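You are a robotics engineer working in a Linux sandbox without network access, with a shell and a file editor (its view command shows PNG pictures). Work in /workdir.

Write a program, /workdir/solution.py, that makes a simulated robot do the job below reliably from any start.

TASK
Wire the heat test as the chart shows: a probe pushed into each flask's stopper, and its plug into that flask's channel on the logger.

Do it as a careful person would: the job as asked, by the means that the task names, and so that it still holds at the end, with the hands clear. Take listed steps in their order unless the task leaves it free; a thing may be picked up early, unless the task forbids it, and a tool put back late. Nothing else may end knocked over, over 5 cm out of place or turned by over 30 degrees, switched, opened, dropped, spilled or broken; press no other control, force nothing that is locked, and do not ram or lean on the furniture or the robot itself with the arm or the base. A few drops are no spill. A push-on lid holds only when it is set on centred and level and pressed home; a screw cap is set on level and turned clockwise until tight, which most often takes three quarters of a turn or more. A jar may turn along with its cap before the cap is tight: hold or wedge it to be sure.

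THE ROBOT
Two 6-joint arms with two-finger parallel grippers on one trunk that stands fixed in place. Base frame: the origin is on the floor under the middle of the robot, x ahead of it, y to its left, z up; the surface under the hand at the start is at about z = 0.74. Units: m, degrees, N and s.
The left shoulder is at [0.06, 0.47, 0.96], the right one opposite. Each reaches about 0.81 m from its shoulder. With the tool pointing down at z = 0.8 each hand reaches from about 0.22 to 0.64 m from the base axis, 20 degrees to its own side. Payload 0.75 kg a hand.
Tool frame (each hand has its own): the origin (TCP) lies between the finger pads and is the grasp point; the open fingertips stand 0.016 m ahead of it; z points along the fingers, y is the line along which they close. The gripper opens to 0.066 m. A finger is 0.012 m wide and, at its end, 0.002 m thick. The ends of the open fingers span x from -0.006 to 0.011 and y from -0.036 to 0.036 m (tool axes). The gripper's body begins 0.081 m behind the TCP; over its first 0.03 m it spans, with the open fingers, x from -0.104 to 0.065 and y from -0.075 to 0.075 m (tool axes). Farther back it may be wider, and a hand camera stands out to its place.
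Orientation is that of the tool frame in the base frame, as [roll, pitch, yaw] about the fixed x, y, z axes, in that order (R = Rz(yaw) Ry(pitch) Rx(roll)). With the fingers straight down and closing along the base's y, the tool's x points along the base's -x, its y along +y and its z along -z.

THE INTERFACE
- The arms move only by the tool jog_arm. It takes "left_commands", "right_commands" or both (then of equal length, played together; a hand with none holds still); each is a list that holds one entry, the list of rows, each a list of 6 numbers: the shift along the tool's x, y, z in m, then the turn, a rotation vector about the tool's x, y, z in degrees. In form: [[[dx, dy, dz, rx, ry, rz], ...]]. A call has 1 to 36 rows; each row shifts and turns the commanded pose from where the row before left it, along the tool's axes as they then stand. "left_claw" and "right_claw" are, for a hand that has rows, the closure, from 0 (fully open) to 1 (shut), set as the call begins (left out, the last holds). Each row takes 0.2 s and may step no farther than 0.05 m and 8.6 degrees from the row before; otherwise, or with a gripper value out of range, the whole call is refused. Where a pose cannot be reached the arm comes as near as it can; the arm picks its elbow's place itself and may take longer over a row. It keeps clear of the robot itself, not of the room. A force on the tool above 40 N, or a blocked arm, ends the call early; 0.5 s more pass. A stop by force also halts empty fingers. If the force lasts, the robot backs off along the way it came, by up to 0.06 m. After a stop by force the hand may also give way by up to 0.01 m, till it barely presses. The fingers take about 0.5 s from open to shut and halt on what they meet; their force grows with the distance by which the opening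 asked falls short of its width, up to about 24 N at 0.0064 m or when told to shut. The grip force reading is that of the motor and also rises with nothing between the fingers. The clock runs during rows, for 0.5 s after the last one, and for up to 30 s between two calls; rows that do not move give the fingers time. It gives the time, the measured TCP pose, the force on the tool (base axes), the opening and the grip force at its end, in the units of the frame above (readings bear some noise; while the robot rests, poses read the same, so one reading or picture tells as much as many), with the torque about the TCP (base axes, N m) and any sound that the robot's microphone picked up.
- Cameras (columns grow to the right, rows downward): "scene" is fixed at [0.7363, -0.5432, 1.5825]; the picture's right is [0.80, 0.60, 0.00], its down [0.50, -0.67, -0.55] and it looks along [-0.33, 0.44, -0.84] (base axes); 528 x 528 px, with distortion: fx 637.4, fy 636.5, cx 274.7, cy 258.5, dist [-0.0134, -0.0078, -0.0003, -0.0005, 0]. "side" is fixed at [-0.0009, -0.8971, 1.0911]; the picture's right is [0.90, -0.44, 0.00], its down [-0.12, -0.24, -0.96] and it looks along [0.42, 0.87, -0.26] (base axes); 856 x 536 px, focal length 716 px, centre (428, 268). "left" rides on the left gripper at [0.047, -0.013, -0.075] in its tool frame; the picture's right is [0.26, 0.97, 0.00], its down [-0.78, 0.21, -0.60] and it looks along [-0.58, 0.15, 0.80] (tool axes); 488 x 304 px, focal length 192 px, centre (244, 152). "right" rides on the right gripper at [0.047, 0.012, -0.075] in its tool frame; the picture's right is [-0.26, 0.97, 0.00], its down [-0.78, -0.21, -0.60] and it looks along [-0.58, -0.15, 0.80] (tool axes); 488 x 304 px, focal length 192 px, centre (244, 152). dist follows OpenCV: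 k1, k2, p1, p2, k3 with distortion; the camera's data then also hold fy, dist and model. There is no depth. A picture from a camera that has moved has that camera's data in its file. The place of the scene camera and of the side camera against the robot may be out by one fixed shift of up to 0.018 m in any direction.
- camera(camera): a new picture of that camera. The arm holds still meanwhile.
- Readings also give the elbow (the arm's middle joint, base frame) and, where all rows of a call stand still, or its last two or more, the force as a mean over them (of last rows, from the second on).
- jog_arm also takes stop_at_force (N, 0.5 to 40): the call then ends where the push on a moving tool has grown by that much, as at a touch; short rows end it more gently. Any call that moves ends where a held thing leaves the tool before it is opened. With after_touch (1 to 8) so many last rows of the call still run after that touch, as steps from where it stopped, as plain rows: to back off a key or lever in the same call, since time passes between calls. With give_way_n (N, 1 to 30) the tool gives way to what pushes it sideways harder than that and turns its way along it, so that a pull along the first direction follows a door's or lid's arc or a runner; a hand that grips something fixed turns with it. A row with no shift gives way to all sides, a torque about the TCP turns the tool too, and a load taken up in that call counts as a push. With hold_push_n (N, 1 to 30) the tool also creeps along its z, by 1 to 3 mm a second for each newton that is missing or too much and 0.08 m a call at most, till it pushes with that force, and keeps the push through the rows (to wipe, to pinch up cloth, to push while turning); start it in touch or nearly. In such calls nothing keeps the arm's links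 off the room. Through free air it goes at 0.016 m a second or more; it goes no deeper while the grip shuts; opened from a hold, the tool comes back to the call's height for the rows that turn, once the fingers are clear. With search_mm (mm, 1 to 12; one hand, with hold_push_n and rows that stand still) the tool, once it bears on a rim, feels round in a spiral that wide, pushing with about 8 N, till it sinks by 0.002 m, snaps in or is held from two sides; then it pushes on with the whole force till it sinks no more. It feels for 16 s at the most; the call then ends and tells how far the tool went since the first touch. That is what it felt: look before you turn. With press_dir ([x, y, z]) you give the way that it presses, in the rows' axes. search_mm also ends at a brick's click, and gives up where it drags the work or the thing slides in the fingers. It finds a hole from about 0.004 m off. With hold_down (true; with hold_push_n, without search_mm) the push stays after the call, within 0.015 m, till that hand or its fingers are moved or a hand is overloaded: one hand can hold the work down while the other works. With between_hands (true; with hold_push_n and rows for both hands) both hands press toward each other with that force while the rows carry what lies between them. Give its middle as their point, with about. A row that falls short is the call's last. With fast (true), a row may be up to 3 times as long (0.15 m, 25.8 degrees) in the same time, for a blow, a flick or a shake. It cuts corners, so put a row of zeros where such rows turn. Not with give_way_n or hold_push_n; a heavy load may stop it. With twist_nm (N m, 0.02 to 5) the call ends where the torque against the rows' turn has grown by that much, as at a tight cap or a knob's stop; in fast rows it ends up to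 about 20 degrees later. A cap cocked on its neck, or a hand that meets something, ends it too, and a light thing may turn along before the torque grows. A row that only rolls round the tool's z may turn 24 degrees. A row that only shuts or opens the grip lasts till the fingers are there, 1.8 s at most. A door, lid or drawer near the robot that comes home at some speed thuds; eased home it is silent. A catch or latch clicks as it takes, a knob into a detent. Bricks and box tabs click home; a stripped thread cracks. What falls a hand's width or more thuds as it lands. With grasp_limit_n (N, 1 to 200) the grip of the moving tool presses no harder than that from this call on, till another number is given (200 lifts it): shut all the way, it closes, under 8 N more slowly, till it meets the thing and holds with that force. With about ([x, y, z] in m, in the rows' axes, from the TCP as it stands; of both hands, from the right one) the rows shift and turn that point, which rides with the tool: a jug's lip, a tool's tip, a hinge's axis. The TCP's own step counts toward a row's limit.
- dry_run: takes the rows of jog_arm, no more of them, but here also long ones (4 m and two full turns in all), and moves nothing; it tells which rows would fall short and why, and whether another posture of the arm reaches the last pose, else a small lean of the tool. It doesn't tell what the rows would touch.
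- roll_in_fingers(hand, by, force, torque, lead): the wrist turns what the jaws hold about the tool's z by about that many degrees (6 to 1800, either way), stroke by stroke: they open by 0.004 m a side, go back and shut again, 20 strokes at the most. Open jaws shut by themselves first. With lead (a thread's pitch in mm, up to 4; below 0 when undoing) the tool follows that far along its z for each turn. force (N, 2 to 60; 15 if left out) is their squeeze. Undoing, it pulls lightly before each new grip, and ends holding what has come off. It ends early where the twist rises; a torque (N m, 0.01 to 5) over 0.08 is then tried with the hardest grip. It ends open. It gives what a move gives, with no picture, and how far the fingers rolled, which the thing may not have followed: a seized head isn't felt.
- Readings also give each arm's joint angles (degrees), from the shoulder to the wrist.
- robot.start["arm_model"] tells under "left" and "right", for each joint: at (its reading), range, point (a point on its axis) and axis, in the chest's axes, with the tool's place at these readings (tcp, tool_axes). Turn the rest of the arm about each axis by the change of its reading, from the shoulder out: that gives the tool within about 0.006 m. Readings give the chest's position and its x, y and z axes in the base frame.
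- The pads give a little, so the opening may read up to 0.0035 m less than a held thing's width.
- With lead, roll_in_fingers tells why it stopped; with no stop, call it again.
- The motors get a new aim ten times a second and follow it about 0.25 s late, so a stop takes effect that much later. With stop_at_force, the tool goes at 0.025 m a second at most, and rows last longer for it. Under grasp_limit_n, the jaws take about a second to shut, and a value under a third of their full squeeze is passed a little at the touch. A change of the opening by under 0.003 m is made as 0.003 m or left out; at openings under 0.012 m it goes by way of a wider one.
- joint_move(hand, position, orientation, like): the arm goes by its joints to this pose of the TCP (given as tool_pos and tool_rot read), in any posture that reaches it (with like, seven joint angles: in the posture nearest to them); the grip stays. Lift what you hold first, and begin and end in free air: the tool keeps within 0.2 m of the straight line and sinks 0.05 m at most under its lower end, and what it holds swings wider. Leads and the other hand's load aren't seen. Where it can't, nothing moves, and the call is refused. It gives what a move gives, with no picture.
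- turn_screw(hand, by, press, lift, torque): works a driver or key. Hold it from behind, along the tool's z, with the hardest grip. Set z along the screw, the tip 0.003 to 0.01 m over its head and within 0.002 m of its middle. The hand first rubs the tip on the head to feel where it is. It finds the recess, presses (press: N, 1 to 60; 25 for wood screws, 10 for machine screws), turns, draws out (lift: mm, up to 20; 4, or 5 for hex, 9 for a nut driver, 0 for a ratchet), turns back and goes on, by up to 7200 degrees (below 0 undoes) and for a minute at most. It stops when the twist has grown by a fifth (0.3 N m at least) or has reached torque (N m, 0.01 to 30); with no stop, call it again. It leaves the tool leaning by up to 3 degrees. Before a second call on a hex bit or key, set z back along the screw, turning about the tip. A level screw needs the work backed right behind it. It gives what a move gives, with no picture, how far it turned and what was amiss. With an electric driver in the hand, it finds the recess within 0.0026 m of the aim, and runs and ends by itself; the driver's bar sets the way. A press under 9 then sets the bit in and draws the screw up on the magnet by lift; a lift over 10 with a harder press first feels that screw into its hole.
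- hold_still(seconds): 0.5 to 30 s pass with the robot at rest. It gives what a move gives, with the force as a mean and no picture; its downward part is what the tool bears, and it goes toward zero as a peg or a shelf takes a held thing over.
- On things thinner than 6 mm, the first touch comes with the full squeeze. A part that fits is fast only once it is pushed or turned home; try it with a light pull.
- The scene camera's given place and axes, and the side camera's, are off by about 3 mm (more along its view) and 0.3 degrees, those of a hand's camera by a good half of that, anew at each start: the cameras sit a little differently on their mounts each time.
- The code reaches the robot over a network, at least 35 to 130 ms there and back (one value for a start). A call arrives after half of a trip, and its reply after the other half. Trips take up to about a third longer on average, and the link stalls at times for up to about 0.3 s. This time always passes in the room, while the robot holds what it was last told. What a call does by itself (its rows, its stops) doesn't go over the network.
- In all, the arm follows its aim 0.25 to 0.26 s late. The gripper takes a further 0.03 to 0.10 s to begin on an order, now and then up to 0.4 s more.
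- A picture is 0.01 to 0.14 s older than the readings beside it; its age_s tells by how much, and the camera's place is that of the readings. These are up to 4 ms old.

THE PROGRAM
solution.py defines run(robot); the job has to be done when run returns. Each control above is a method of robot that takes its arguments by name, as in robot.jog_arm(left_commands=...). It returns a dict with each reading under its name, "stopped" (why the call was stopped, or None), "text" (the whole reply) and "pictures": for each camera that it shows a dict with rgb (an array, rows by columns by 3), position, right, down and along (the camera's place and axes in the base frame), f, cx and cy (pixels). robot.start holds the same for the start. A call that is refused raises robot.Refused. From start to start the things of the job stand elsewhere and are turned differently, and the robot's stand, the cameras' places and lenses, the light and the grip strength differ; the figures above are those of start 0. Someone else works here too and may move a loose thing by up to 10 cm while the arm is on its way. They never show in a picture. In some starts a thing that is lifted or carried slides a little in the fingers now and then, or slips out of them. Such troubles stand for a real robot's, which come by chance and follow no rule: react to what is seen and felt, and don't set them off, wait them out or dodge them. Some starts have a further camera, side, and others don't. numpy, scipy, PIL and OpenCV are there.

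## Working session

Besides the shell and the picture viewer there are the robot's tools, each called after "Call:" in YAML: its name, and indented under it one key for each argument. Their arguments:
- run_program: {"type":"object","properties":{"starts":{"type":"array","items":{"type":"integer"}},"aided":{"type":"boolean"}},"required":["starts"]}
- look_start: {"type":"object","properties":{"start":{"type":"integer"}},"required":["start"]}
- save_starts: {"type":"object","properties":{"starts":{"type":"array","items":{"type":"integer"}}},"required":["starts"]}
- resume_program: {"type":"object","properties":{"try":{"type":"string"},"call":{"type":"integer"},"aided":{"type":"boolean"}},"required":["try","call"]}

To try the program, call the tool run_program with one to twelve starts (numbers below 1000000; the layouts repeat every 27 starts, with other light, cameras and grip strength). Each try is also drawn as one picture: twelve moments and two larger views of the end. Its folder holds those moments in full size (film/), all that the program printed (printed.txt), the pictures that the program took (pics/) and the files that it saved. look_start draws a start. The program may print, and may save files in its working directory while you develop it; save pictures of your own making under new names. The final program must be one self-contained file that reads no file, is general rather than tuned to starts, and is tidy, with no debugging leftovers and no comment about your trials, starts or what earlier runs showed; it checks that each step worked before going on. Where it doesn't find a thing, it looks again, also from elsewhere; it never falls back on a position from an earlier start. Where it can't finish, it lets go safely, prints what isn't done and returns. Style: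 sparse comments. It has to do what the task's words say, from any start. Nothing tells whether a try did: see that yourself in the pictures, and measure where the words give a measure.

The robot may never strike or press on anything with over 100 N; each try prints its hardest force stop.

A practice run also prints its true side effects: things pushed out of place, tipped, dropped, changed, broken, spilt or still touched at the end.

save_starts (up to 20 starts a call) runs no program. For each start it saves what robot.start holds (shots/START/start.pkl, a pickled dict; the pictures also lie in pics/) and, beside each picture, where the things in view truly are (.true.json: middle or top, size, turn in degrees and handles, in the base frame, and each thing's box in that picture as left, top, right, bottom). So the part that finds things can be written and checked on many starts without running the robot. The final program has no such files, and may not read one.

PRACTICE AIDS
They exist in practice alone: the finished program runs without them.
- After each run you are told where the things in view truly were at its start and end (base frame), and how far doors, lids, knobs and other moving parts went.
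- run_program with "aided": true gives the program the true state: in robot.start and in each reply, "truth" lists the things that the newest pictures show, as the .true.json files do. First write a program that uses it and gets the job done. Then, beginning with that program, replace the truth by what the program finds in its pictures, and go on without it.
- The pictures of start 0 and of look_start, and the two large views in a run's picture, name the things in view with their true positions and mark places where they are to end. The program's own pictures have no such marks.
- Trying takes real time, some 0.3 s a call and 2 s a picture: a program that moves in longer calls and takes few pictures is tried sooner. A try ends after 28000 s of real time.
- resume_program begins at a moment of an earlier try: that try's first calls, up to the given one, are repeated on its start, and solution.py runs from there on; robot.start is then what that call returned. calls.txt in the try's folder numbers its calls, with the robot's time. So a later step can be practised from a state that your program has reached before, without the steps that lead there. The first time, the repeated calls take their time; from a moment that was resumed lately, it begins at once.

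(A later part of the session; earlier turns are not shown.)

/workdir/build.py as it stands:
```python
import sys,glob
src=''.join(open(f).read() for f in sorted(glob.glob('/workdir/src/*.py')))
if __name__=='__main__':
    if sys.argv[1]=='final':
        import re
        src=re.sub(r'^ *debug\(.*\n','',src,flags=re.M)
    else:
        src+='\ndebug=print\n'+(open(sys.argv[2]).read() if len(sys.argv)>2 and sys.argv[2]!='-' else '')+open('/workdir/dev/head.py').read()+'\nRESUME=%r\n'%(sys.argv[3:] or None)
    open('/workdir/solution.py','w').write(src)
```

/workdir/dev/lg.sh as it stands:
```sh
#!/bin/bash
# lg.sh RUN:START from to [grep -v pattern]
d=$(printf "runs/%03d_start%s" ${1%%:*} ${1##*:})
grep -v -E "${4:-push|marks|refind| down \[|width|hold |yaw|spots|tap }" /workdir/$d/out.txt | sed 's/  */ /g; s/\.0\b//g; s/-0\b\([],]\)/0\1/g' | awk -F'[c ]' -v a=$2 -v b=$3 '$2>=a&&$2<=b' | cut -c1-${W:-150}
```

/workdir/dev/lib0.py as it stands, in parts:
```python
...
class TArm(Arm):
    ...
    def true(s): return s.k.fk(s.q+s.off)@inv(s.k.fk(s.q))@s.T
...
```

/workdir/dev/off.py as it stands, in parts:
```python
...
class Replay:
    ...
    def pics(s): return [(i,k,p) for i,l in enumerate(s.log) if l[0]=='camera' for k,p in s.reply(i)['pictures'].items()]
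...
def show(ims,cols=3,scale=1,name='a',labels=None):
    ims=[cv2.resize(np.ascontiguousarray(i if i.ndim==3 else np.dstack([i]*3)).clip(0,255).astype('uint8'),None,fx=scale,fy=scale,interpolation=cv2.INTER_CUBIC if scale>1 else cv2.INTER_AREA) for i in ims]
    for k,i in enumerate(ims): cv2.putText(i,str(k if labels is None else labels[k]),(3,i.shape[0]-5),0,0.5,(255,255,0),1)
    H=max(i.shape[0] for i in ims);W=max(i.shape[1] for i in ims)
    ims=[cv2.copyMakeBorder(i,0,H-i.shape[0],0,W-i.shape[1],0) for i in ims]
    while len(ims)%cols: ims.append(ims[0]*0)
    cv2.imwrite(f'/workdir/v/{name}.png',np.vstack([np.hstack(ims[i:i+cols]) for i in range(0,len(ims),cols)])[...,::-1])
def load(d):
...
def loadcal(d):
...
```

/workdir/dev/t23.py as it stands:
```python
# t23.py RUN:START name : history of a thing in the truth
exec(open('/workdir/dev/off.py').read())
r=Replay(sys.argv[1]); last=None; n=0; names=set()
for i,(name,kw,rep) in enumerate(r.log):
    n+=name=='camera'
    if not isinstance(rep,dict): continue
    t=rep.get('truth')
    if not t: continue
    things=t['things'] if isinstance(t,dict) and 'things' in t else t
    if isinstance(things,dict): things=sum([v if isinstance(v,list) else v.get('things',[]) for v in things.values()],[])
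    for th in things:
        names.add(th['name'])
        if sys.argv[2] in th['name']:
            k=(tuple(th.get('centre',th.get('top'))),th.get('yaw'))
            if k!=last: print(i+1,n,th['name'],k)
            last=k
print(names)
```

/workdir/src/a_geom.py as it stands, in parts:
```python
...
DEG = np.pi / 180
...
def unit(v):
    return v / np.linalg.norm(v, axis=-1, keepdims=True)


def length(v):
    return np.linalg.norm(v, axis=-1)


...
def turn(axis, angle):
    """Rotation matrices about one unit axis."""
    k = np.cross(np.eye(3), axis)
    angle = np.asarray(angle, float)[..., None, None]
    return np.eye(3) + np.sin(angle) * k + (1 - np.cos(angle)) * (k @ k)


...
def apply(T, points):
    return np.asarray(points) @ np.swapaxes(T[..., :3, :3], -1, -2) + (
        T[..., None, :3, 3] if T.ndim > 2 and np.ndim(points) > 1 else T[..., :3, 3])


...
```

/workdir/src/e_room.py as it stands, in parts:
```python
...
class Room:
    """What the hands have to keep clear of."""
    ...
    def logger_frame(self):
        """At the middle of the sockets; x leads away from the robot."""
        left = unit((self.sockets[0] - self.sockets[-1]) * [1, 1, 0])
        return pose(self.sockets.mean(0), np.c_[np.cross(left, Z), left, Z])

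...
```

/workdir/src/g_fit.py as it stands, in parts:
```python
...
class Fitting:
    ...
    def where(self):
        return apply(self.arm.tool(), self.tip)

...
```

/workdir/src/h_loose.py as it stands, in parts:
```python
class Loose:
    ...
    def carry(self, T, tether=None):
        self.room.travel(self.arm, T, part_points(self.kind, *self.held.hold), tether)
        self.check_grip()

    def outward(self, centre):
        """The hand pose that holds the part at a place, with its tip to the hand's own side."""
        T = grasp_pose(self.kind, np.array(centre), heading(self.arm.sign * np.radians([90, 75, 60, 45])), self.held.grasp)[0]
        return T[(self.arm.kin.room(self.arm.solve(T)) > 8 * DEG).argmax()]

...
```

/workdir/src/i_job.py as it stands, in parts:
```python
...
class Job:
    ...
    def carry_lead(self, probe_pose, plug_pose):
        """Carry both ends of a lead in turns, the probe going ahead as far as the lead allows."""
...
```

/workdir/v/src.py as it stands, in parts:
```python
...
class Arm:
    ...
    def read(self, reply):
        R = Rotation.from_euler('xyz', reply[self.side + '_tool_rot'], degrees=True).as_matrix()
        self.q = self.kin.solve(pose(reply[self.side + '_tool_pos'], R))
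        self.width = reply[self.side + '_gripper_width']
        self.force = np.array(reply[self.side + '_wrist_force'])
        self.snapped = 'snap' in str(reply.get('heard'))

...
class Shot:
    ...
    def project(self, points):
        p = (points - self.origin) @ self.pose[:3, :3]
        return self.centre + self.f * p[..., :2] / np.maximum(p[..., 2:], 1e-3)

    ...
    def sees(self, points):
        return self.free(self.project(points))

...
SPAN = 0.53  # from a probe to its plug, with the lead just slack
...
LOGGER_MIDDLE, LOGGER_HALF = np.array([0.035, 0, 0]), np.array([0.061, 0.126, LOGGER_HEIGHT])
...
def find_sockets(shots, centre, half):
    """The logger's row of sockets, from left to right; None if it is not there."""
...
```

Call:
run_program:
  starts: [5,7,2,23]
  aided: true

```text
start 5: the program ran to its end; ended at 1258 s after 627 calls; force stops 0; side effects: none; picture: runs/025_start5/film.png
truly, at the start (base frame, m): probe lead middle [0.262, 0.08, 0.743]; temperature probe middle [0.262, 0.424, 0.747], turned 0.0 degrees; logger plug middle [0.257, -0.243, 0.747], turned 180.0 degrees; probe lead middle [0.284, -0.027, 0.743]; temperature probe middle [0.301, 0.305, 0.747], turned -3.0 degrees; logger plug middle [0.266, -0.337, 0.747], turned 177.0 degrees; probe lead middle [0.361, 0.045, 0.743]; temperature probe middle [0.361, 0.389, 0.747], turned 0.0 degrees; logger plug middle [0.359, -0.278, 0.747], turned 180.0 degrees; probe lead middle [0.402, 0.071, 0.743]; temperature probe middle [0.4, 0.403, 0.747], turned 0.0 degrees; logger plug middle [0.399, -0.24, 0.747], turned 180.0 degrees; probe lead middle [0.485, -0.004, 0.742]; temperature probe middle [0.459, 0.339, 0.747], turned 4.0 degrees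; logger plug middle [0.502, -0.327, 0.747], turned -176.0 degrees; test flask middle [0.545, 0.218, 0.839], turned -90.0 degrees
truly, at the end (base frame, m): probe lead middle [0.262, 0.08, 0.743]; temperature probe middle [0.262, 0.424, 0.747], turned 0.0 degrees; logger plug middle [0.257, -0.243, 0.747], turned 180.0 degrees; probe lead middle [0.284, -0.027, 0.743]; temperature probe middle [0.301, 0.305, 0.747], turned -3.0 degrees; logger plug middle [0.266, -0.337, 0.747], turned 177.0 degrees; probe lead middle [0.349, 0.089, 0.742]; temperature probe middle [0.365, 0.433, 0.748], turned 0.0 degrees; logger plug middle [0.346, -0.231, 0.748], turned -167.0 degrees; probe lead middle [0.424, 0.119, 0.742]; temperature probe middle [0.403, 0.413, 0.748], turned -3.0 degrees; logger plug middle [0.338, -0.129, 0.748], turned 3.0 degrees; probe lead middle [0.453, -0.048, 0.771]; temperature probe middle [0.465, 0.275, 0.748], turned 149.0 degrees; logger plug middle [0.475, -0.337, 0.747], turned -115.0 degrees; test flask middle [0.545, 0.35, 0.839], turned -90.0 degrees
[c140 p44] Trying again with the plug for socket 1: the logger has moved.
[c169 p51] Trying again with the plug for socket 1: the logger was not found.
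[c181 p57] Trying again with the plug for socket 1: the logger was not found.
[c193 p63] Trying again with the plug for socket 1: the logger was not found.
[c205 p69] Trying again with the plug for socket 1: the logger was not found.
[c217 p75] Trying again with the plug for socket 1: the logger was not found.
[c229 p81] Trying again with the plug for socket 1: the logger was not found.
[c241 p87] Trying again with the plug for socket 1: the logger was not found.
[c253 p93] Trying again with the plug for socket 2: the logger was not found.
[c

start 7: the program ran to its end; ended at 1082 s after 679 calls; force stops 0; side effects: none; picture: runs/025_start7/film.png
truly, at the start (base frame, m): probe lead middle [0.224, 0.056, 0.743]; temperature probe middle [0.225, 0.4, 0.747], turned -1.0 degrees; logger plug middle [0.218, -0.267, 0.747], turned 179.0 degrees; probe lead middle [0.263, 0.138, 0.743]; temperature probe middle [0.263, 0.47, 0.747], turned 0.0 degrees; logger plug middle [0.261, -0.173, 0.747], turned 180.0 degrees; probe lead middle [0.319, 0.112, 0.743]; temperature probe middle [0.309, 0.455, 0.747], turned 0.0 degrees; logger plug middle [0.319, -0.209, 0.747], turned -7.0 degrees; probe lead middle [0.33, -0.023, 0.743]; temperature probe middle [0.356, 0.306, 0.747], turned -7.0 degrees; logger plug middle [0.285, -0.328, 0.747], turned 170.0 degrees; probe lead middle [0.361, 0.085, 0.743]; temperature probe middle [0.369, 0.429, 0.747], turned -2.0 degrees; logger plug middle [0.346, -0.238, 0.747], turned 178.0 degrees; temperature logger middle [0.504, -0.046, 0.765], turned -87.0 degrees
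truly, at the end (base frame, m): probe lead middle [0.369, 0.067, 0.772]; temperature probe middle [0.251, 0.309, 0.748], turned -14.0 degrees; logger plug middle [0.475, -0.142, 0.804], turned 176.0 degrees; probe lead middle [0.447, 0.143, 0.797]; temperature probe middle [0.362, 0.432, 0.748], turned 26.0 degrees; logger plug middle [0.472, -0.066, 0.804], turned -172.0 degrees; probe lead middle [0.419, 0.219, 0.773]; temperature probe middle [0.228, 0.456, 0.748], turned 51.0 degrees; logger plug middle [0.47, -0.028, 0.804], turned -56.0 degrees; probe lead middle [0.428, 0.186, 0.777]; temperature probe middle [0.285, 0.376, 0.748], turned 92.0 degrees; logger plug middle [0.468, 0.01, 0.804], turned 175.0 degrees; probe lead middle [0.376, 0.256, 0.763]; temperature probe middle [0.369, 0.534, 0.748], turned -33.0 degrees; logger plug middle [0.467, 0.048, 0.804], turned 179.0 degrees; test flask middle [0.495, 0.4, 0.839], turned -90.0 degrees
[c296 p70] Trying again with the plug for socket 3: a plug lies where it cannot be gripped.
[c679 p155] All leads are wired as the chart shows.

start 2: the program ran to its end; ended at 1041 s after 662 calls; force stops 0; side effects: none; picture: runs/025_start2/film.png
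truly, at the start (base frame, m): probe lead middle [0.274, 0.052, 0.743]; temperature probe middle [0.269, 0.396, 0.747], turned 0.0 degrees; logger plug middle [0.274, -0.271, 0.747], turned -180.0 degrees; probe lead middle [0.316, 0.108, 0.743]; temperature probe middle [0.309, 0.44, 0.748], turned 1.0 degrees; logger plug middle [0.342, -0.201, 0.748], turned -161.0 degrees; probe lead middle [0.33, -0.045, 0.742]; temperature probe middle [0.356, 0.298, 0.748], turned -4.0 degrees; logger plug middle [0.308, -0.368, 0.748], turned 176.0 degrees; probe lead middle [0.392, 0.071, 0.743]; temperature probe middle [0.4, 0.403, 0.747], turned -2.0 degrees; logger plug middle [0.381, -0.24, 0.747], turned 178.0 degrees; probe lead middle [0.496, 0.03, 0.742]; temperature probe middle [0.477, 0.374, 0.747], turned 3.0 degrees; logger plug middle [0.508, -0.293, 0.748], turned 177.0 degrees; test flask middle [0.545, 0.152, 0.839], turned -90.0 degrees
truly, at the end (base frame, m): probe lead middle [0.416, 0.041, 0.767]; temperature probe middle [0.346, 0.319, 0.747], turned -28.0 degrees; logger plug middle [0.515, -0.194, 0.804], turned 152.0 degrees; probe lead middle [0.439, 0.117, 0.776]; temperature probe middle [0.318, 0.387, 0.748], turned -16.0 degrees; logger plug middle [0.517, -0.118, 0.804], turned -176.0 degrees; probe lead middle [0.463, 0.126, 0.786]; temperature probe middle [0.471, 0.339, 0.747], turned -64.0 degrees; logger plug middle [0.519, -0.08, 0.804], turned 180.0 degrees; probe lead middle [0.468, 0.157, 0.778]; temperature probe middle [0.382, 0.451, 0.748], turned 21.0 degrees; logger plug middle [0.52, -0.042, 0.804], turned 168.0 degrees; probe lead middle [0.455, 0.251, 0.767]; temperature probe middle [0.301, 0.53, 0.748], turned -120.0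 degrees; logger plug middle [0.521, -0.004, 0.805], turned -171.0 degrees; test flask middle [0.545, 0.35, 0.839], turned -90.0 degrees
[c407 p86] Trying again with the plug for socket 4: a plug lies where it cannot be gripped.
[c662 p146] All leads are wired as the chart shows.

start 23: the program ran to its end; ended at 1072 s after 681 calls; force stops 0; side effects: none; picture: runs/025_start23/film.png
truly, at the start (base frame, m): probe lead middle [0.225, 0.187, 0.743]; temperature probe middle [0.228, 0.531, 0.747], turned -1.0 degrees; logger plug middle [0.217, -0.136, 0.747], turned 179.0 degrees; probe lead middle [0.269, 0.142, 0.743]; temperature probe middle [0.267, 0.474, 0.747], turned 0.0 degrees; logger plug middle [0.267, -0.169, 0.747], turned 180.0 degrees; probe lead middle [0.31, 0.124, 0.743]; temperature probe middle [0.309, 0.468, 0.747], turned 0.0 degrees; logger plug middle [0.309, -0.199, 0.747], turned 180.0 degrees; probe lead middle [0.349, 0.142, 0.743]; temperature probe middle [0.347, 0.474, 0.747], turned 0.0 degrees; logger plug middle [0.347, -0.169, 0.747], turned 180.0 degrees; probe lead middle [0.429, 0.083, 0.743]; temperature probe middle [0.443, 0.427, 0.747], turned -180.0 degrees; logger plug middle [0.406, -0.239, 0.748], turned -177.0 degrees; test flask middle [0.495, 0.318, 0.839], turned -90.0 degrees
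truly, at the end (base frame, m): probe lead middle [0.347, 0.117, 0.768]; temperature probe middle [0.279, 0.336, 0.747], turned -150.0 degrees; logger plug middle [0.443, -0.111, 0.804], turned 158.0 degrees; probe lead middle [0.395, 0.187, 0.79]; temperature probe middle [0.311, 0.482, 0.748], turned -8.0 degrees; logger plug middle [0.448, -0.035, 0.804], turned 163.0 degrees; probe lead middle [0.383, 0.218, 0.781]; temperature probe middle [0.296, 0.486, 0.748], turned -17.0 degrees; logger plug middle [0.451, 0.003, 0.804], turned 173.0 degrees; probe lead middle [0.389, 0.219, 0.777]; temperature probe middle [0.378, 0.472, 0.748], turned -31.0 degrees; logger plug middle [0.454, 0.041, 0.804], turned -178.0 degrees; probe lead middle [0.441, 0.29, 0.777]; temperature probe middle [0.415, 0.475, 0.748], turned 129.0 degrees; logger plug middle [0.456, 0.079, 0.804], turned 53.0 degrees; test flask middle [0.495, 0.384, 0.839], turned -90.0 degrees
[c538 p125] Trying again with the plug for socket 6: the fingers did not close on a probe alone.
[c681 p146] All leads are wired as the chart shows.
```

```bash
cd /workdir; dev/lg.sh 25:5 90 175 'push|chamfer|tap|aim|marks|pin |hold \[|refind|down \[|width|spots|lead on|mouth'; python3 dev/t23.py 25:5 "temperature logger"; python3 dev/t23.py 25:2 "temperature logger"; dev/lg.sh 25:2 60 140 'push|chamfer|tap|aim|marks|pin |hold \[|refind|down \[|width|spots|lead on|mouth|carry'; ls runs/025_start5/film
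```

```text
[c94 p36] scan probe 2 looks; {0: [0, 0], 1: [0, 0], 2: [0, 0], 3: [1, -63], 4: [0, 0]} 5
[c97 p37] scan probe 1 looks; {0: [0, 0], 1: [0, 0], 2: [0, 0], 3: [29, -38], 4: [0, 0]} 5
[c97 p37] partner {4: 3}
[c99 p38] yaw 10 slack [23.] gap [0.008]
[c101 p39] scan probe 1 looks; {0: [0, 0], 1: [0, 1], 2: [0, 1], 3: [3, -1], 4: [0, 1]} 5
[c101 p39] == grasp probe 3 [0.4933 0.2164] [-0.01 1. ] [ 0. 35. 0.]
[c111 p41] peel 0.2711739768110757 -0.0796605166878538
[c112 p41] carry plug [ 0.43 -0.36 0.83] 0.58 [ 5. 3.1 -3.7]
[c113 p41] carry plug [ 0.38 -0.35 0.82] 0.58 [ 5.8 4.9 -6.5]
[c114 p41] carry plug [ 0.32 -0.35 0.81] 0.59 [ 4.9 4.9 -5.8]
[c115 p41] carry plug [ 0.27 -0.36 0.8 ] 0.61 [ 7.2 7.6 -6.9]
[c116 p41] carry probe [0.43 0.2 0.78] 0.57 [ 3.6 -4.8 -3.2]
[c117 p41] carry probe [0.37 0.18 0.81] 0.55 [ 2.8 -4. -4.2]
[c118 p41] carry probe [0.32 0.18 0.83] 0.54 [ 3.3 -7. -4.9]
[c119 p41] carry probe [0.27 0.2 0.84] 0.56 [ 2.8 -6.1 -4.8]
[c120 p41] carry probe [0.27 0.2 0.81] 0.56 [-0.2 -1.3 3. ]
[c120 p41] hold out [0.39 0.45 0.99] 0.03
[c121 p41] carry plug [ 0.31 -0.31 0.8 ] 0.52 [-2.7 -2.1 1.4]
[c122 p41] carry probe [0.31 0.23 0.85] 0.54 [ 1.8 -4.9 -5.9]
[c123 p41] carry plug [ 0.35 -0.27 0.81] 0.5 [-2.6 -2.9 1.7]
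[c124 p41] carry probe [0.34 0.26 0.88] 0.54 [ 1.3 -5.3 -6.5]
[c125 p41] carry plug [ 0.39 -0.22 0.83] 0.49 [-2.4 -2.3 1. ]
[c126 p41] carry probe [0.37 0.31 0.91] 0.54 [ 0.4 -4.1 -6.4]
[c127 p41] carry plug [ 0.41 -0.18 0.85] 0.49 [-4.6 -3.7 -1.3]
[c128 p41] carry probe [0.38 0.35 0.94] 0.54 [ 1.5 -4.3 -6.8]
[c129 p41] carry plug [ 0.44 -0.13 0.87] 0.49 [-3.3 -3.3 0.5]
[c130 p41] carry plug [ 0.46 -0.09 0.91] 0.45 [-4.5 -5.4 1.2]
[c131 p41] carry probe [0.39 0.4 0.97] 0.5 [ 0.5 -0.1 -3.4]
[c132 p41] carry plug [ 0.48 -0.05 0.94] 0.46 [-4.2 -5.6 1.4]
[c133 p41] carry probe [0.39 0.45 1. ] 0.51 [-0.5 -0.3 -4.4]
[c140 p44] logger 0.24 [ 76. -66.] 2
[c140 p44] Trying again with the plug for socket 1: the logger has moved.
[c140 p44] lay probe 3 [0.46 0.44] [0.5 0.87] 0.51
[c146 p44] lay plug 4 [ 0.48 -0.34] [ 0.87 -0.5 ] True
[c158 p46] scan probe 2 looks; {0: [0, 0], 1: [0, 0], 2: [3, 44], 3: [-6, -182], 4: [2, 10]} 5
[c161 p47] logger 0.21 [-116. 10.] 14
[c163 p48] logger 0.23 [-118. 8.] 14
[c165 p49] logger 0.21 [-116. 10.] 16
[c167 p50] logger 0.22 [-116. 10.] 16
[c169 p51] logger 0.22 [-118. 8.] 14
[c169 p51] Trying again with the plug for socket 1: the logger was not found.
[c171 p52] scan probe 1 looks; {0: [1, -1], 1: [1, -1], 2: [1, -1], 3: [1, -1], 4: [1, -1]} 5
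[c173 p53] logger 0.22 [-116. 8.] 14
[c175 p54] logger 0.23 [-118. 8.] 14
1 0 temperature logger ((0.542, -0.136, 0.765), -99.0)
73 31 temperature logger ((0.539, -0.135, 0.765), -100.0)
74 31 temperature logger ((0.539, -0.135, 0.765), -101.0)
75 31 temperature logger ((0.539, -0.135, 0.765), -100.0)
89 34 temperature logger ((0.539, -0.135, 0.765), -101.0)
90 34 temperature logger ((0.54, -0.136, 0.765), -100.0)
95 36 temperature logger ((0.542, -0.137, 0.765), -100.0)
121 41 temperature logger ((0.488, -0.104, 0.765), -130.0)
123 41 temperature logger ((0.485, -0.099, 0.765), -133.0)
124 41 temperature logger ((0.475, -0.09, 0.765), -143.0)
125 41 temperature logger ((0.474, -0.09, 0.765), -143.0)
126 41 temperature logger ((0.466, -0.066, 0.765), -160.0)
128 41 temperature logger ((0.475, -0.04, 0.768), -174.0)
129 41 temperature logger ((0.485, -0.04, 0.767), -174.0)
{'probe lead', 'logger plug', 'temperature probe', 'test flask', 'temperature logger', 'flask cup'}
34 15 temperature logger ((0.558, -0.108, 0.765), -89.0)
74 31 temperature logger ((0.553, -0.105, 0.765), -92.0)
240 56 temperature logger ((0.551, -0.1, 0.765), -92.0)
{'flask cup', 'probe lead', 'logger plug', 'temperature logger', 'temperature probe', 'test flask'}
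[c60 p28] logger 0.83 [2. 0.] 0
[c62 p29] scan plug 1 looks; {0: [1, -2], 1: [0, -2], 2: [0, -1], 3: [0, -5], 4: [0, -1]} 5
[c62 p29] plans None 7
[c62 p29] == grasp plug 4 [ 0.5124 -0.2862] [ 0.06 -1. ] [20. 0. 0.]
[c73 p31] lay plug 4 [ 0.48 -0.28] [ 0.71 -0.71] True
[c81 p32] scan plug 1 looks; {0: [0, 2], 1: [0, 1], 2: [0, 1], 3: [0, 3], 4: [3, -12]} 5
[c81 p32] == grasp plug 4 [ 0.4831 -0.2921] [ 0.32 -0.95] [41. -8. 6.]
[c93 p35] scan probe 1 looks; {0: [0, 0], 1: [0, -1], 2: [0, 0], 3: [0, 0], 4: [-11, -31]} 5
[c93 p35] partner {4: 4}
[c95 p36] yaw 20 slack [21.] gap [0.0113]
[c97 p37] scan probe 1 looks; {0: [0, 0], 1: [0, 0], 2: [0, 0], 3: [0, 0], 4: [-26, -9]} 5
[c97 p37] == grasp probe 4 [0.4378 0.3191] [-0.22 0.98] [ 0. 10. 0.]
[c108 p39] hold out [0.39 0.48 1. ] 0.03
[c127 p42] logger 0.64 [-6. 4.] -2
00_0s.png
01_37s.png
02_100s.png
03_149s.png
04_210s.png
05_305s.png
06_381s.png
07_537s.png
08_746s.png
09_928s.png
10_1090s.png
11_1258s.png
```

View /workdir/runs/025_start5/film.png

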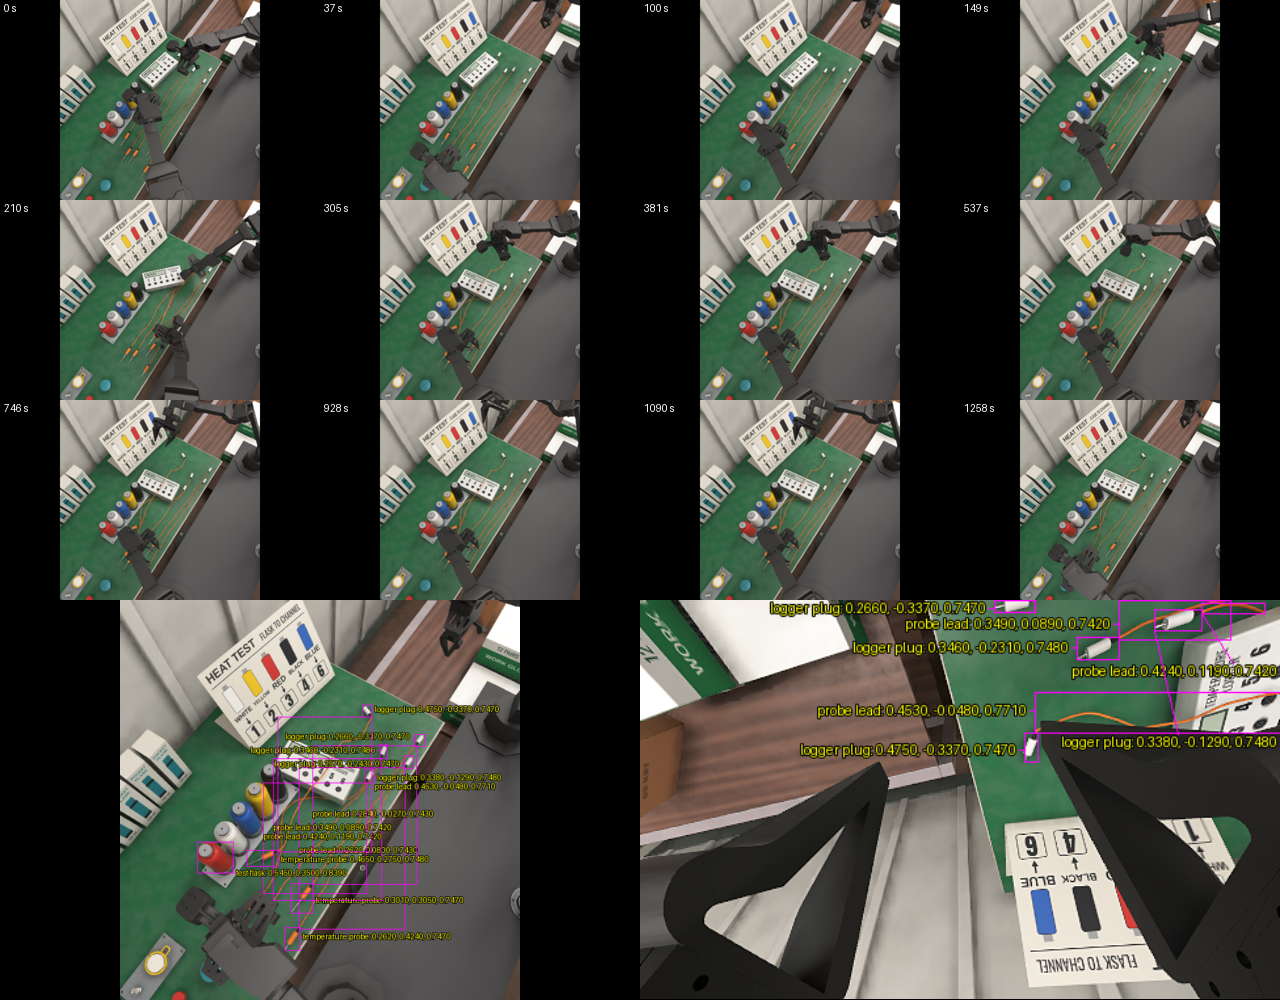

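```bash
cd /workdir && cat > /tmp/a.py <<'E'
exec(open('/workdir/dev/off.py').read())
r,arms,shots=loadcal('25:5')
print(list(r.start['pictures']))
ims=[]
c=np.array([0.47,-0.24,0.745])
for k,s in enumerate(shots[:45]):
    if s.sees(c) and length(s.origin-c)<0.3:
        p=s.project(c); print(k+1,s.origin.round(2),p.round())
        M=np.float32([[4,0,240-4*p[0]],[0,4,160-4*p[1]]]); ims.append(cv2.warpAffine(s.rgb,M,(480,320),flags=cv2.INTER_CUBIC))
s=cv2.imread('/workdir/start0/pics/000_side.png')[...,::-1]
show(ims[:9],3)
room=Room(arms); print(find_sockets(shots[:26], np.array([0.52, -0.08, 0.79]), (0.17, 0.42)))
E
python3 /tmp/a.py; ls shots/5/pics shots/2/pics
```

```text
['scene', 'right', 'left', 'side']
30 [ 0.48 -0.35  0.89] [292. 214.]
31 [ 0.49 -0.35  0.87] [304. 236.]
33 [ 0.46 -0.35  0.9 ] [220. 268.]
socket row 0.49765646
[[ 0.5226 -0.0403  0.788 ]
 [ 0.5164 -0.0783  0.7883]
 [ 0.5094 -0.1165  0.7897]
 [ 0.5033 -0.154   0.7896]
 [ 0.4972 -0.1915  0.7896]
 [ 0.4912 -0.2291  0.7894]]
shots/2/pics:
000_left.json
000_left.png
000_left.true.json
000_right.json
000_right.png
000_right.true.json
000_scene.json
000_scene.png
000_scene.true.json
000_side.json
000_side.png
000_side.true.json

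shots/5/pics:
000_left.json
000_left.png
000_left.true.json
000_right.json
000_right.png
000_right.true.json
000_scene.json
000_scene.png
000_scene.true.json
000_side.json
000_side.png
000_side.true.json
```

View /workdir/v/a.png

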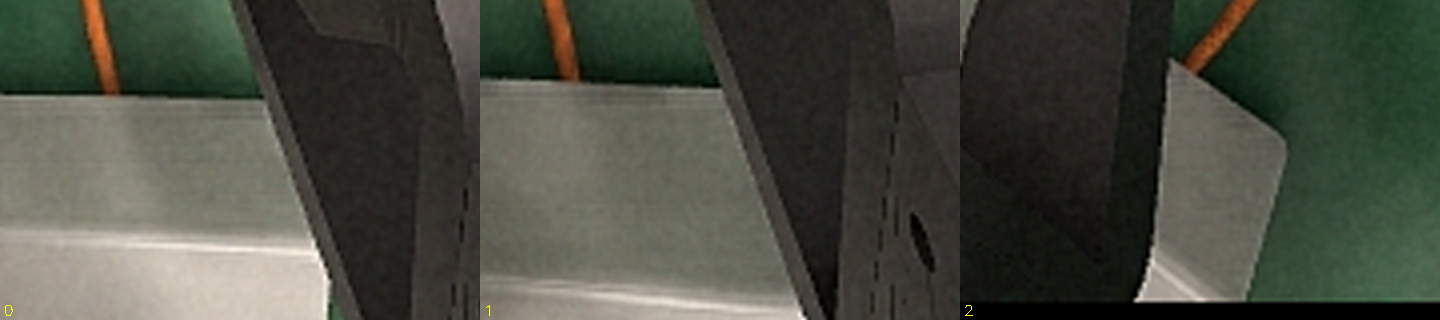

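```bash
cd /workdir && cat > /tmp/a.py <<'E'
exec(open('/workdir/dev/off.py').read())
ims=[]
for st in (5,2,7,8,11,13):
    f=f'/workdir/shots/{st}/pics/000_side'
    if not os.path.exists(f+'.png'): continue
    t=json.load(open(f+'.true.json')); t=t if isinstance(t,list) else list(t.values())[0]
    im=cv2.imread(f+'.png')[...,::-1]
    for o in t:
        if 'temperature logger' in str(o):
            print(st,o); b=[v for k,v in o.items() if 'box' in k][0]
            p=((b[0]+b[2])/2,(b[1]+b[3])/2); k=5
            ims.append(cv2.warpAffine(np.ascontiguousarray(im),np.float32([[k,0,380-k*p[0]],[0,k,220-k*p[1]]]),(760,440),flags=cv2.INTER_CUBIC))
show(ims[:4],2)
E
python3 /tmp/a.py
```

```text
Traceback (most recent call last):
  File "/tmp/a.py", line 8, in <module>
    for o in t:
             ^
TypeError: 'float' object is not iterable
```

View /workdir/v/a.png

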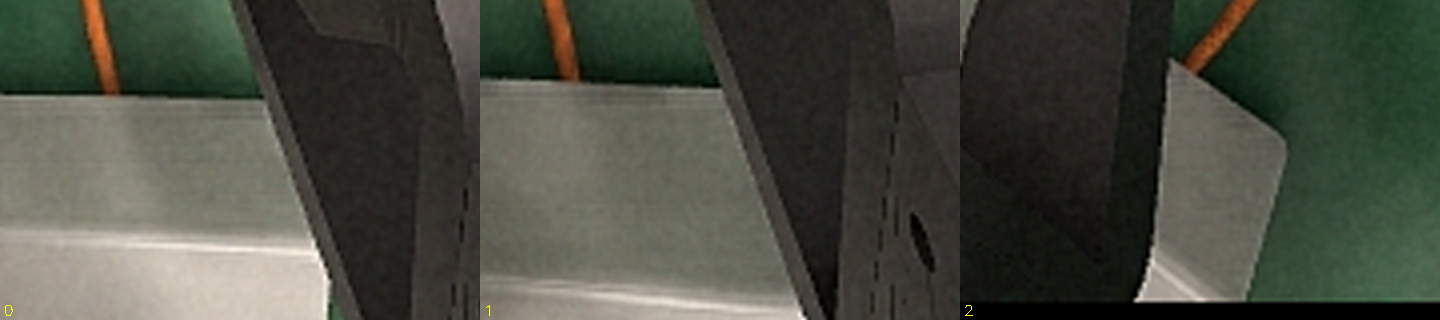

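```bash
cd /workdir && sed -i 's/t=t if isinstance(t,list) else list(t.values())\[0\]/t=[v for v in t.values() if isinstance(v,list)][0]/' /tmp/a.py && python3 /tmp/a.py | cut -c1-250
```

```text
7 {'name': 'temperature logger', 'centre': [0.504, -0.046, 0.765], 'size': [0.25, 0.12, 0.05], 'yaw': -87.0, 'tilt': 0, 'foot_top_z': [0.74, 0.79], 'box': [456, 288, 615, 393]}
```

```bash
cd /workdir && cat > /tmp/a.py <<'E'
exec(open('/workdir/dev/off.py').read())
ims=[]
for st,c in ((5,(0.48,-0.2,0.76)),(2,(0.52,-0.17,0.76)),(7,(0.47,-0.1,0.76))):
    p=pickle.load(open(f'/workdir/shots/{st}/start.pkl','rb'))['pictures'].get('side')
    if p is None: continue
    v=np.array(c)-p['position']; v=np.array([p['right'],p['down'],p['along']])@v; u=np.array([p['cx'],p['cy']])+p['f']*v[:2]/v[2]; k=5
    ims.append(cv2.warpAffine(np.ascontiguousarray(p['rgb']),np.float32([[k,0,380-k*u[0]],[0,k,220-k*u[1]]]),(760,440),flags=cv2.INTER_CUBIC))
show(ims[:4],2)
E
python3 /tmp/a.py
```

```text
(no output)
```

View /workdir/v/a.png

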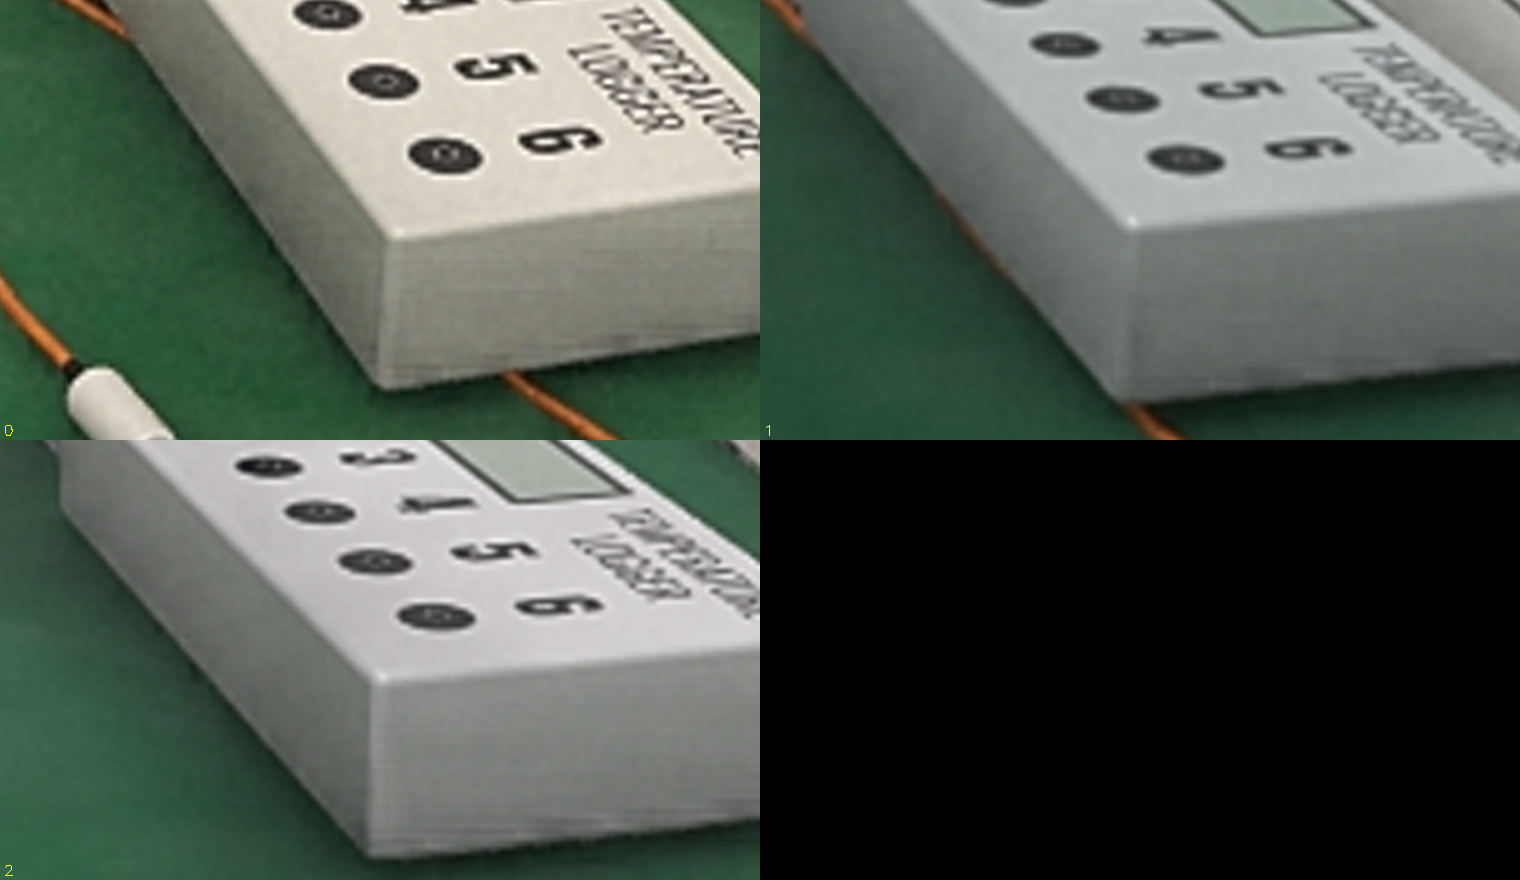

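```bash
cd /workdir && cat > dev/e9.py <<'E'

class Done(Exception): pass
def peek(self,tag):
    r=self.left.robot.camera(camera='side')
    print(tag,self.plugs.where().round(2),self.probes.where().round(2),[(t['centre'],t['yaw'],t['tilt']) for t in r['truth'] if t['name']=='temperature logger'])
def peel(self,line):
    room,plugs,probes=self.room,self.plugs,self.probes
    peek(self,'start')
    middle=apply(room.logger_frame(),LOGGER_MIDDLE)
    away=unit((plugs.where()-middle)*[1,1,0]); away=turn(Z,-5*DEG)@away
    p0=plugs.where()*[1,1,0]+(room.table+0.04)*Z
    probes.carry(probes.outward([0.36,probes.where()[1]-0.12,room.table+0.05])); peek(self,'probe')
    for k in (0,0.05,0.1,0.15):
        plugs.carry(plugs.outward(p0+k*away)); peek(self,k)
    self.carry_lead(*(loose.outward([0.33, -0.15 + loose.arm.sign * (SPAN + 0.03) / 2, room.table+0.06]) for loose in (self.probes, self.plugs))); peek(self,'front')
    self.carry_lead(*(loose.outward([0.33, -0.1 + loose.arm.sign * (SPAN + 0.03) / 2, room.table+0.16]) for loose in (self.probes, self.plugs))); peek(self,'up')
    raise Done
Job.peel=peel
E
python3 build.py dev dev/e9.py 025_start5 111
```

```text
(no output)
```

Call:
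resume_program:
  try: "runs/025_start5"
  call: 111
  aided: true

```text
start 5: the program ran to its end; ended at 244 s after 21 calls; force stops 0; side effects: heat lead probe is still touched; heat lead plug is still touched; picture: runs/026_start5/film.png
truly, at the start (base frame, m): probe lead middle [0.262, 0.08, 0.743]; temperature probe middle [0.262, 0.424, 0.747], turned 0.0 degrees; logger plug middle [0.257, -0.243, 0.747], turned 180.0 degrees; probe lead middle [0.284, -0.027, 0.743]; temperature probe middle [0.301, 0.305, 0.747], turned -3.0 degrees; logger plug middle [0.266, -0.337, 0.747], turned 177.0 degrees; probe lead middle [0.361, 0.045, 0.743]; temperature probe middle [0.361, 0.389, 0.747], turned 0.0 degrees; logger plug middle [0.359, -0.278, 0.747], turned 180.0 degrees; probe lead middle [0.402, 0.071, 0.743]; temperature probe middle [0.4, 0.403, 0.747], turned 0.0 degrees; logger plug middle [0.399, -0.24, 0.747], turned 180.0 degrees; probe lead middle [0.485, -0.004, 0.742]; temperature probe middle [0.459, 0.339, 0.747], turned 4.0 degrees; logger plug middle [0.502, -0.327, 0.747], turned -176.0 degrees; test flask middle [0.545, 0.218, 0.839], turned -90.0 degrees
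truly, at the end (base frame, m): probe lead middle [0.262, 0.08, 0.743]; temperature probe middle [0.262, 0.424, 0.747], turned 0.0 degrees; logger plug middle [0.257, -0.243, 0.747], turned 180.0 degrees; probe lead middle [0.284, -0.027, 0.743]; temperature probe middle [0.301, 0.305, 0.747], turned -3.0 degrees; logger plug middle [0.266, -0.337, 0.747], turned 177.0 degrees; probe lead middle [0.36, 0.045, 0.743]; temperature probe middle [0.361, 0.389, 0.747], turned 0.0 degrees; logger plug middle [0.358, -0.278, 0.747], turned -176.0 degrees; probe lead middle [0.394, 0.072, 0.743]; temperature probe middle [0.4, 0.403, 0.747], turned 0.0 degrees; logger plug middle [0.365, -0.235, 0.747], turned -178.0 degrees; probe lead middle [0.356, -0.106, 0.823]; temperature probe middle [0.328, 0.202, 0.9], turned -1.0 degrees; logger plug middle [0.331, -0.368, 0.902], turned -165.0 degrees; test flask middle [0.545, 0.152, 0.839], turned -90.0 degrees
[c132 p49] Traceback (most recent call last):
```

```bash
cd /workdir && dev/lg.sh 26:5 111 175 'carry|File|^.{12} ' | grep -v "\^"; cat > dev/side.py <<'E'
# side.py RUN:START x y z zoom : all side pictures of a run
exec(open('/workdir/dev/off.py').read())
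r=Replay(sys.argv[1]); c=np.array(sys.argv[2:5],float); k=float(sys.argv[5]); ims=[]
for i,n,p in r.pics():
    if n in('side','scene'):
        v=np.array([p['right'],p['down'],p['along']])@(c-p['position']); u=np.array([p['cx'],p['cy']])+p['f']*v[:2]/v[2]
        ims.append(cv2.warpAffine(np.ascontiguousarray(p['rgb']),np.float32([[k,0,190-k*u[0]],[0,k,130-k*u[1]]]),(380,260),flags=cv2.INTER_CUBIC))
show(ims,4)
E
python3 dev/side.py 26:5 0.43 -0.2 0.76 1.3
```

```text
[c112 p42] start [ 0.48 -0.37 0.85] [0.48 0.22 0.76] []
[c114 p43] probe [ 0.48 -0.37 0.85] [0.36 0.1 0.79] []
[c118 p45] 0.05 [ 0.46 -0.42 0.78] [0.36 0.1 0.79] []
[c120 p46] 0.1 [ 0.44 -0.45 0.77] [0.36 0.1 0.79] []
[c122 p47] 0.15 [ 0.43 -0.5 0.78] [0.36 0.1 0.79] []
[c127 p48] front [ 0.33 -0.43 0.8 ] [0.33 0.13 0.8 ] []
[c132 p49] up [ 0.33 -0.38 0.9 ] [0.33 0.18 0.9 ] []
[c132 p49] Traceback (most recent call last):
[c132 p49] 
```

View /workdir/v/a.png

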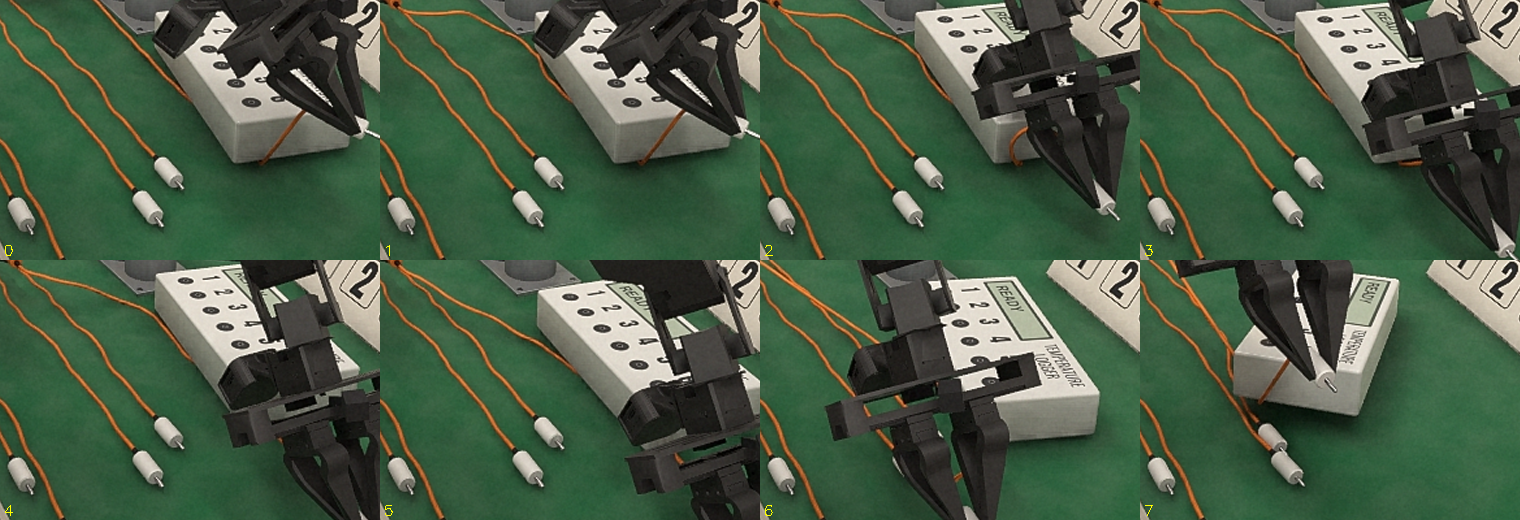

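```bash
cd /workdir && cat > /tmp/a.py <<'E'
exec(open('/workdir/dev/off.py').read())
r=Replay('26:5'); ims=[]
P=[p for i,n,p in r.pics() if n=='side']
for p,c in ((P[7],(0.42,-0.16,0.75)),(P[0],(0.47,-0.24,0.75))):
    k=8; v=np.array([p['right'],p['down'],p['along']])@(np.array(c)-p['position']); u=np.array([p['cx'],p['cy']])+p['f']*v[:2]/v[2]
    im=cv2.warpAffine(np.ascontiguousarray(p['rgb']),np.float32([[k,0,350-k*u[0]],[0,k,220-k*u[1]]]),(700,440),flags=cv2.INTER_CUBIC)
    ims.append(255*(im/255.)**0.55)
show(ims,2)
E
python3 /tmp/a.py
```

```text
(no output)
```

View /workdir/v/a.png

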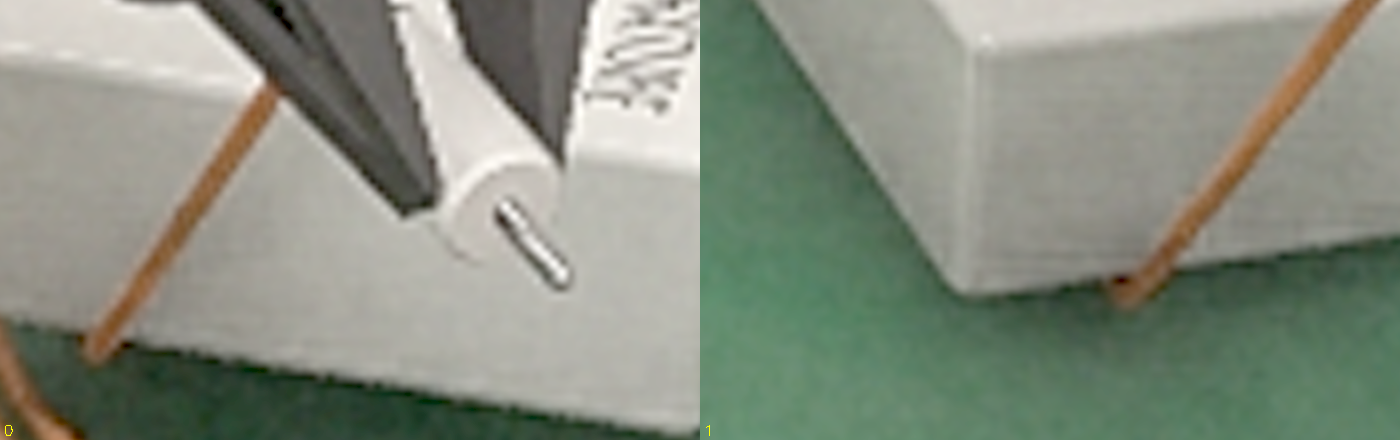

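```bash
cd /workdir && cat > dev/e9.py <<'E'

class Done(Exception): pass
def peek(self,tag):
    r=self.left.robot.camera(camera='side')
    print(tag,self.plugs.where().round(2),self.probes.where().round(2),self.left.force,self.right.force)
def peel(self,line):
    room,plugs,probes=self.room,self.plugs,self.probes
    corner=apply(room.logger_frame(),LOGGER_MIDDLE-LOGGER_HALF)
    print(corner)
    for up,dy in ((0.17,0),(0.22,0),(0.245,0),(0.27,0),(0.27,-0.05),(0.27,0.03),(0.295,0),(0.32,0)):
        self.carry_lead(*(loose.outward(corner+[-0.03, dy+loose.arm.sign*0.17, up]) for loose in (self.probes, self.plugs))); peek(self,up)
    raise Done
Job.peel=peel
E
python3 build.py dev dev/e9.py 025_start5 111
```

```text
(no output)
```

Call:
resume_program:
  try: "runs/025_start5"
  call: 111
  aided: true

```text
start 5: the program ran to its end; ended at 6331 s after 2893 calls; force stops 0; side effects: heat lead probe on the floor; picture: runs/027_start5/film.png
truly, at the start (base frame, m): probe lead middle [0.262, 0.08, 0.743]; temperature probe middle [0.262, 0.424, 0.747], turned 0.0 degrees; logger plug middle [0.257, -0.243, 0.747], turned 180.0 degrees; probe lead middle [0.284, -0.027, 0.743]; temperature probe middle [0.301, 0.305, 0.747], turned -3.0 degrees; logger plug middle [0.266, -0.337, 0.747], turned 177.0 degrees; probe lead middle [0.361, 0.045, 0.743]; temperature probe middle [0.361, 0.389, 0.747], turned 0.0 degrees; logger plug middle [0.359, -0.278, 0.747], turned 180.0 degrees; probe lead middle [0.402, 0.071, 0.743]; temperature probe middle [0.4, 0.403, 0.747], turned 0.0 degrees; logger plug middle [0.399, -0.24, 0.747], turned 180.0 degrees; probe lead middle [0.485, -0.004, 0.742]; temperature probe middle [0.459,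 0.339, 0.747], turned 4.0 degrees; logger plug middle [0.502, -0.327, 0.747], turned -176.0 degrees; test flask middle [0.545, 0.218, 0.839], turned -90.0 degrees
truly, at the end (base frame, m): probe lead middle [0.312, -0.243, 0.009]; temperature probe middle [0.196, -0.145, 0.008], turned 66.0 degrees; logger plug middle [0.144, -0.148, 0.056], turned 48.0 degrees; probe lead middle [0.264, -0.108, 0.742]; temperature probe middle [0.297, 0.184, 0.748], turned 17.0 degrees; logger plug middle [0.327, -0.357, 0.748], turned -140.0 degrees; probe lead middle [0.401, -0.058, 0.743]; temperature probe middle [0.33, 0.205, 0.748], turned 7.0 degrees; logger plug middle [0.383, -0.357, 0.748], turned -161.0 degrees; probe lead middle [0.371, 0.042, 0.743]; temperature probe middle [0.313, 0.327, 0.748], turned 44.0 degrees; logger plug middle [0.325, -0.258, 0.748], turned 179.0 degrees; probe lead middle [0.389, -0.144, 0.744]; temperature probe middle [0.394, 0.127, 0.748], turned -71.0 degrees; logger plug middle [0.488, -0.357, 0.748], turned 63.0 degrees; test flask middle [0.545, 0.35, 0.839], turned -90.0 degrees
[c116 p41] Trying again with the plug for socket 1: a lead has caught on something.
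[c163 p52] Trying again with the plug for socket 1: no free way for a probe.
[c203 p61] Trying again with the plug for socket 1: no free way for a probe.
[c248 p71] Trying again with the plug for socket 1: no free way for a probe.
[c289 p80] Trying again with the plug for socket 1: no free way for a probe.
[c334 p90] Trying again with the plug for socket 1: no free way for a probe.
[c377 p99] Trying again with the plug for socket 1: no free way for a probe.
[c439 p111] Trying again with the plug for socket 1: no free way for a probe.
[c482 p120] Trying again with the plug for socket 2: no free way for a probe
```

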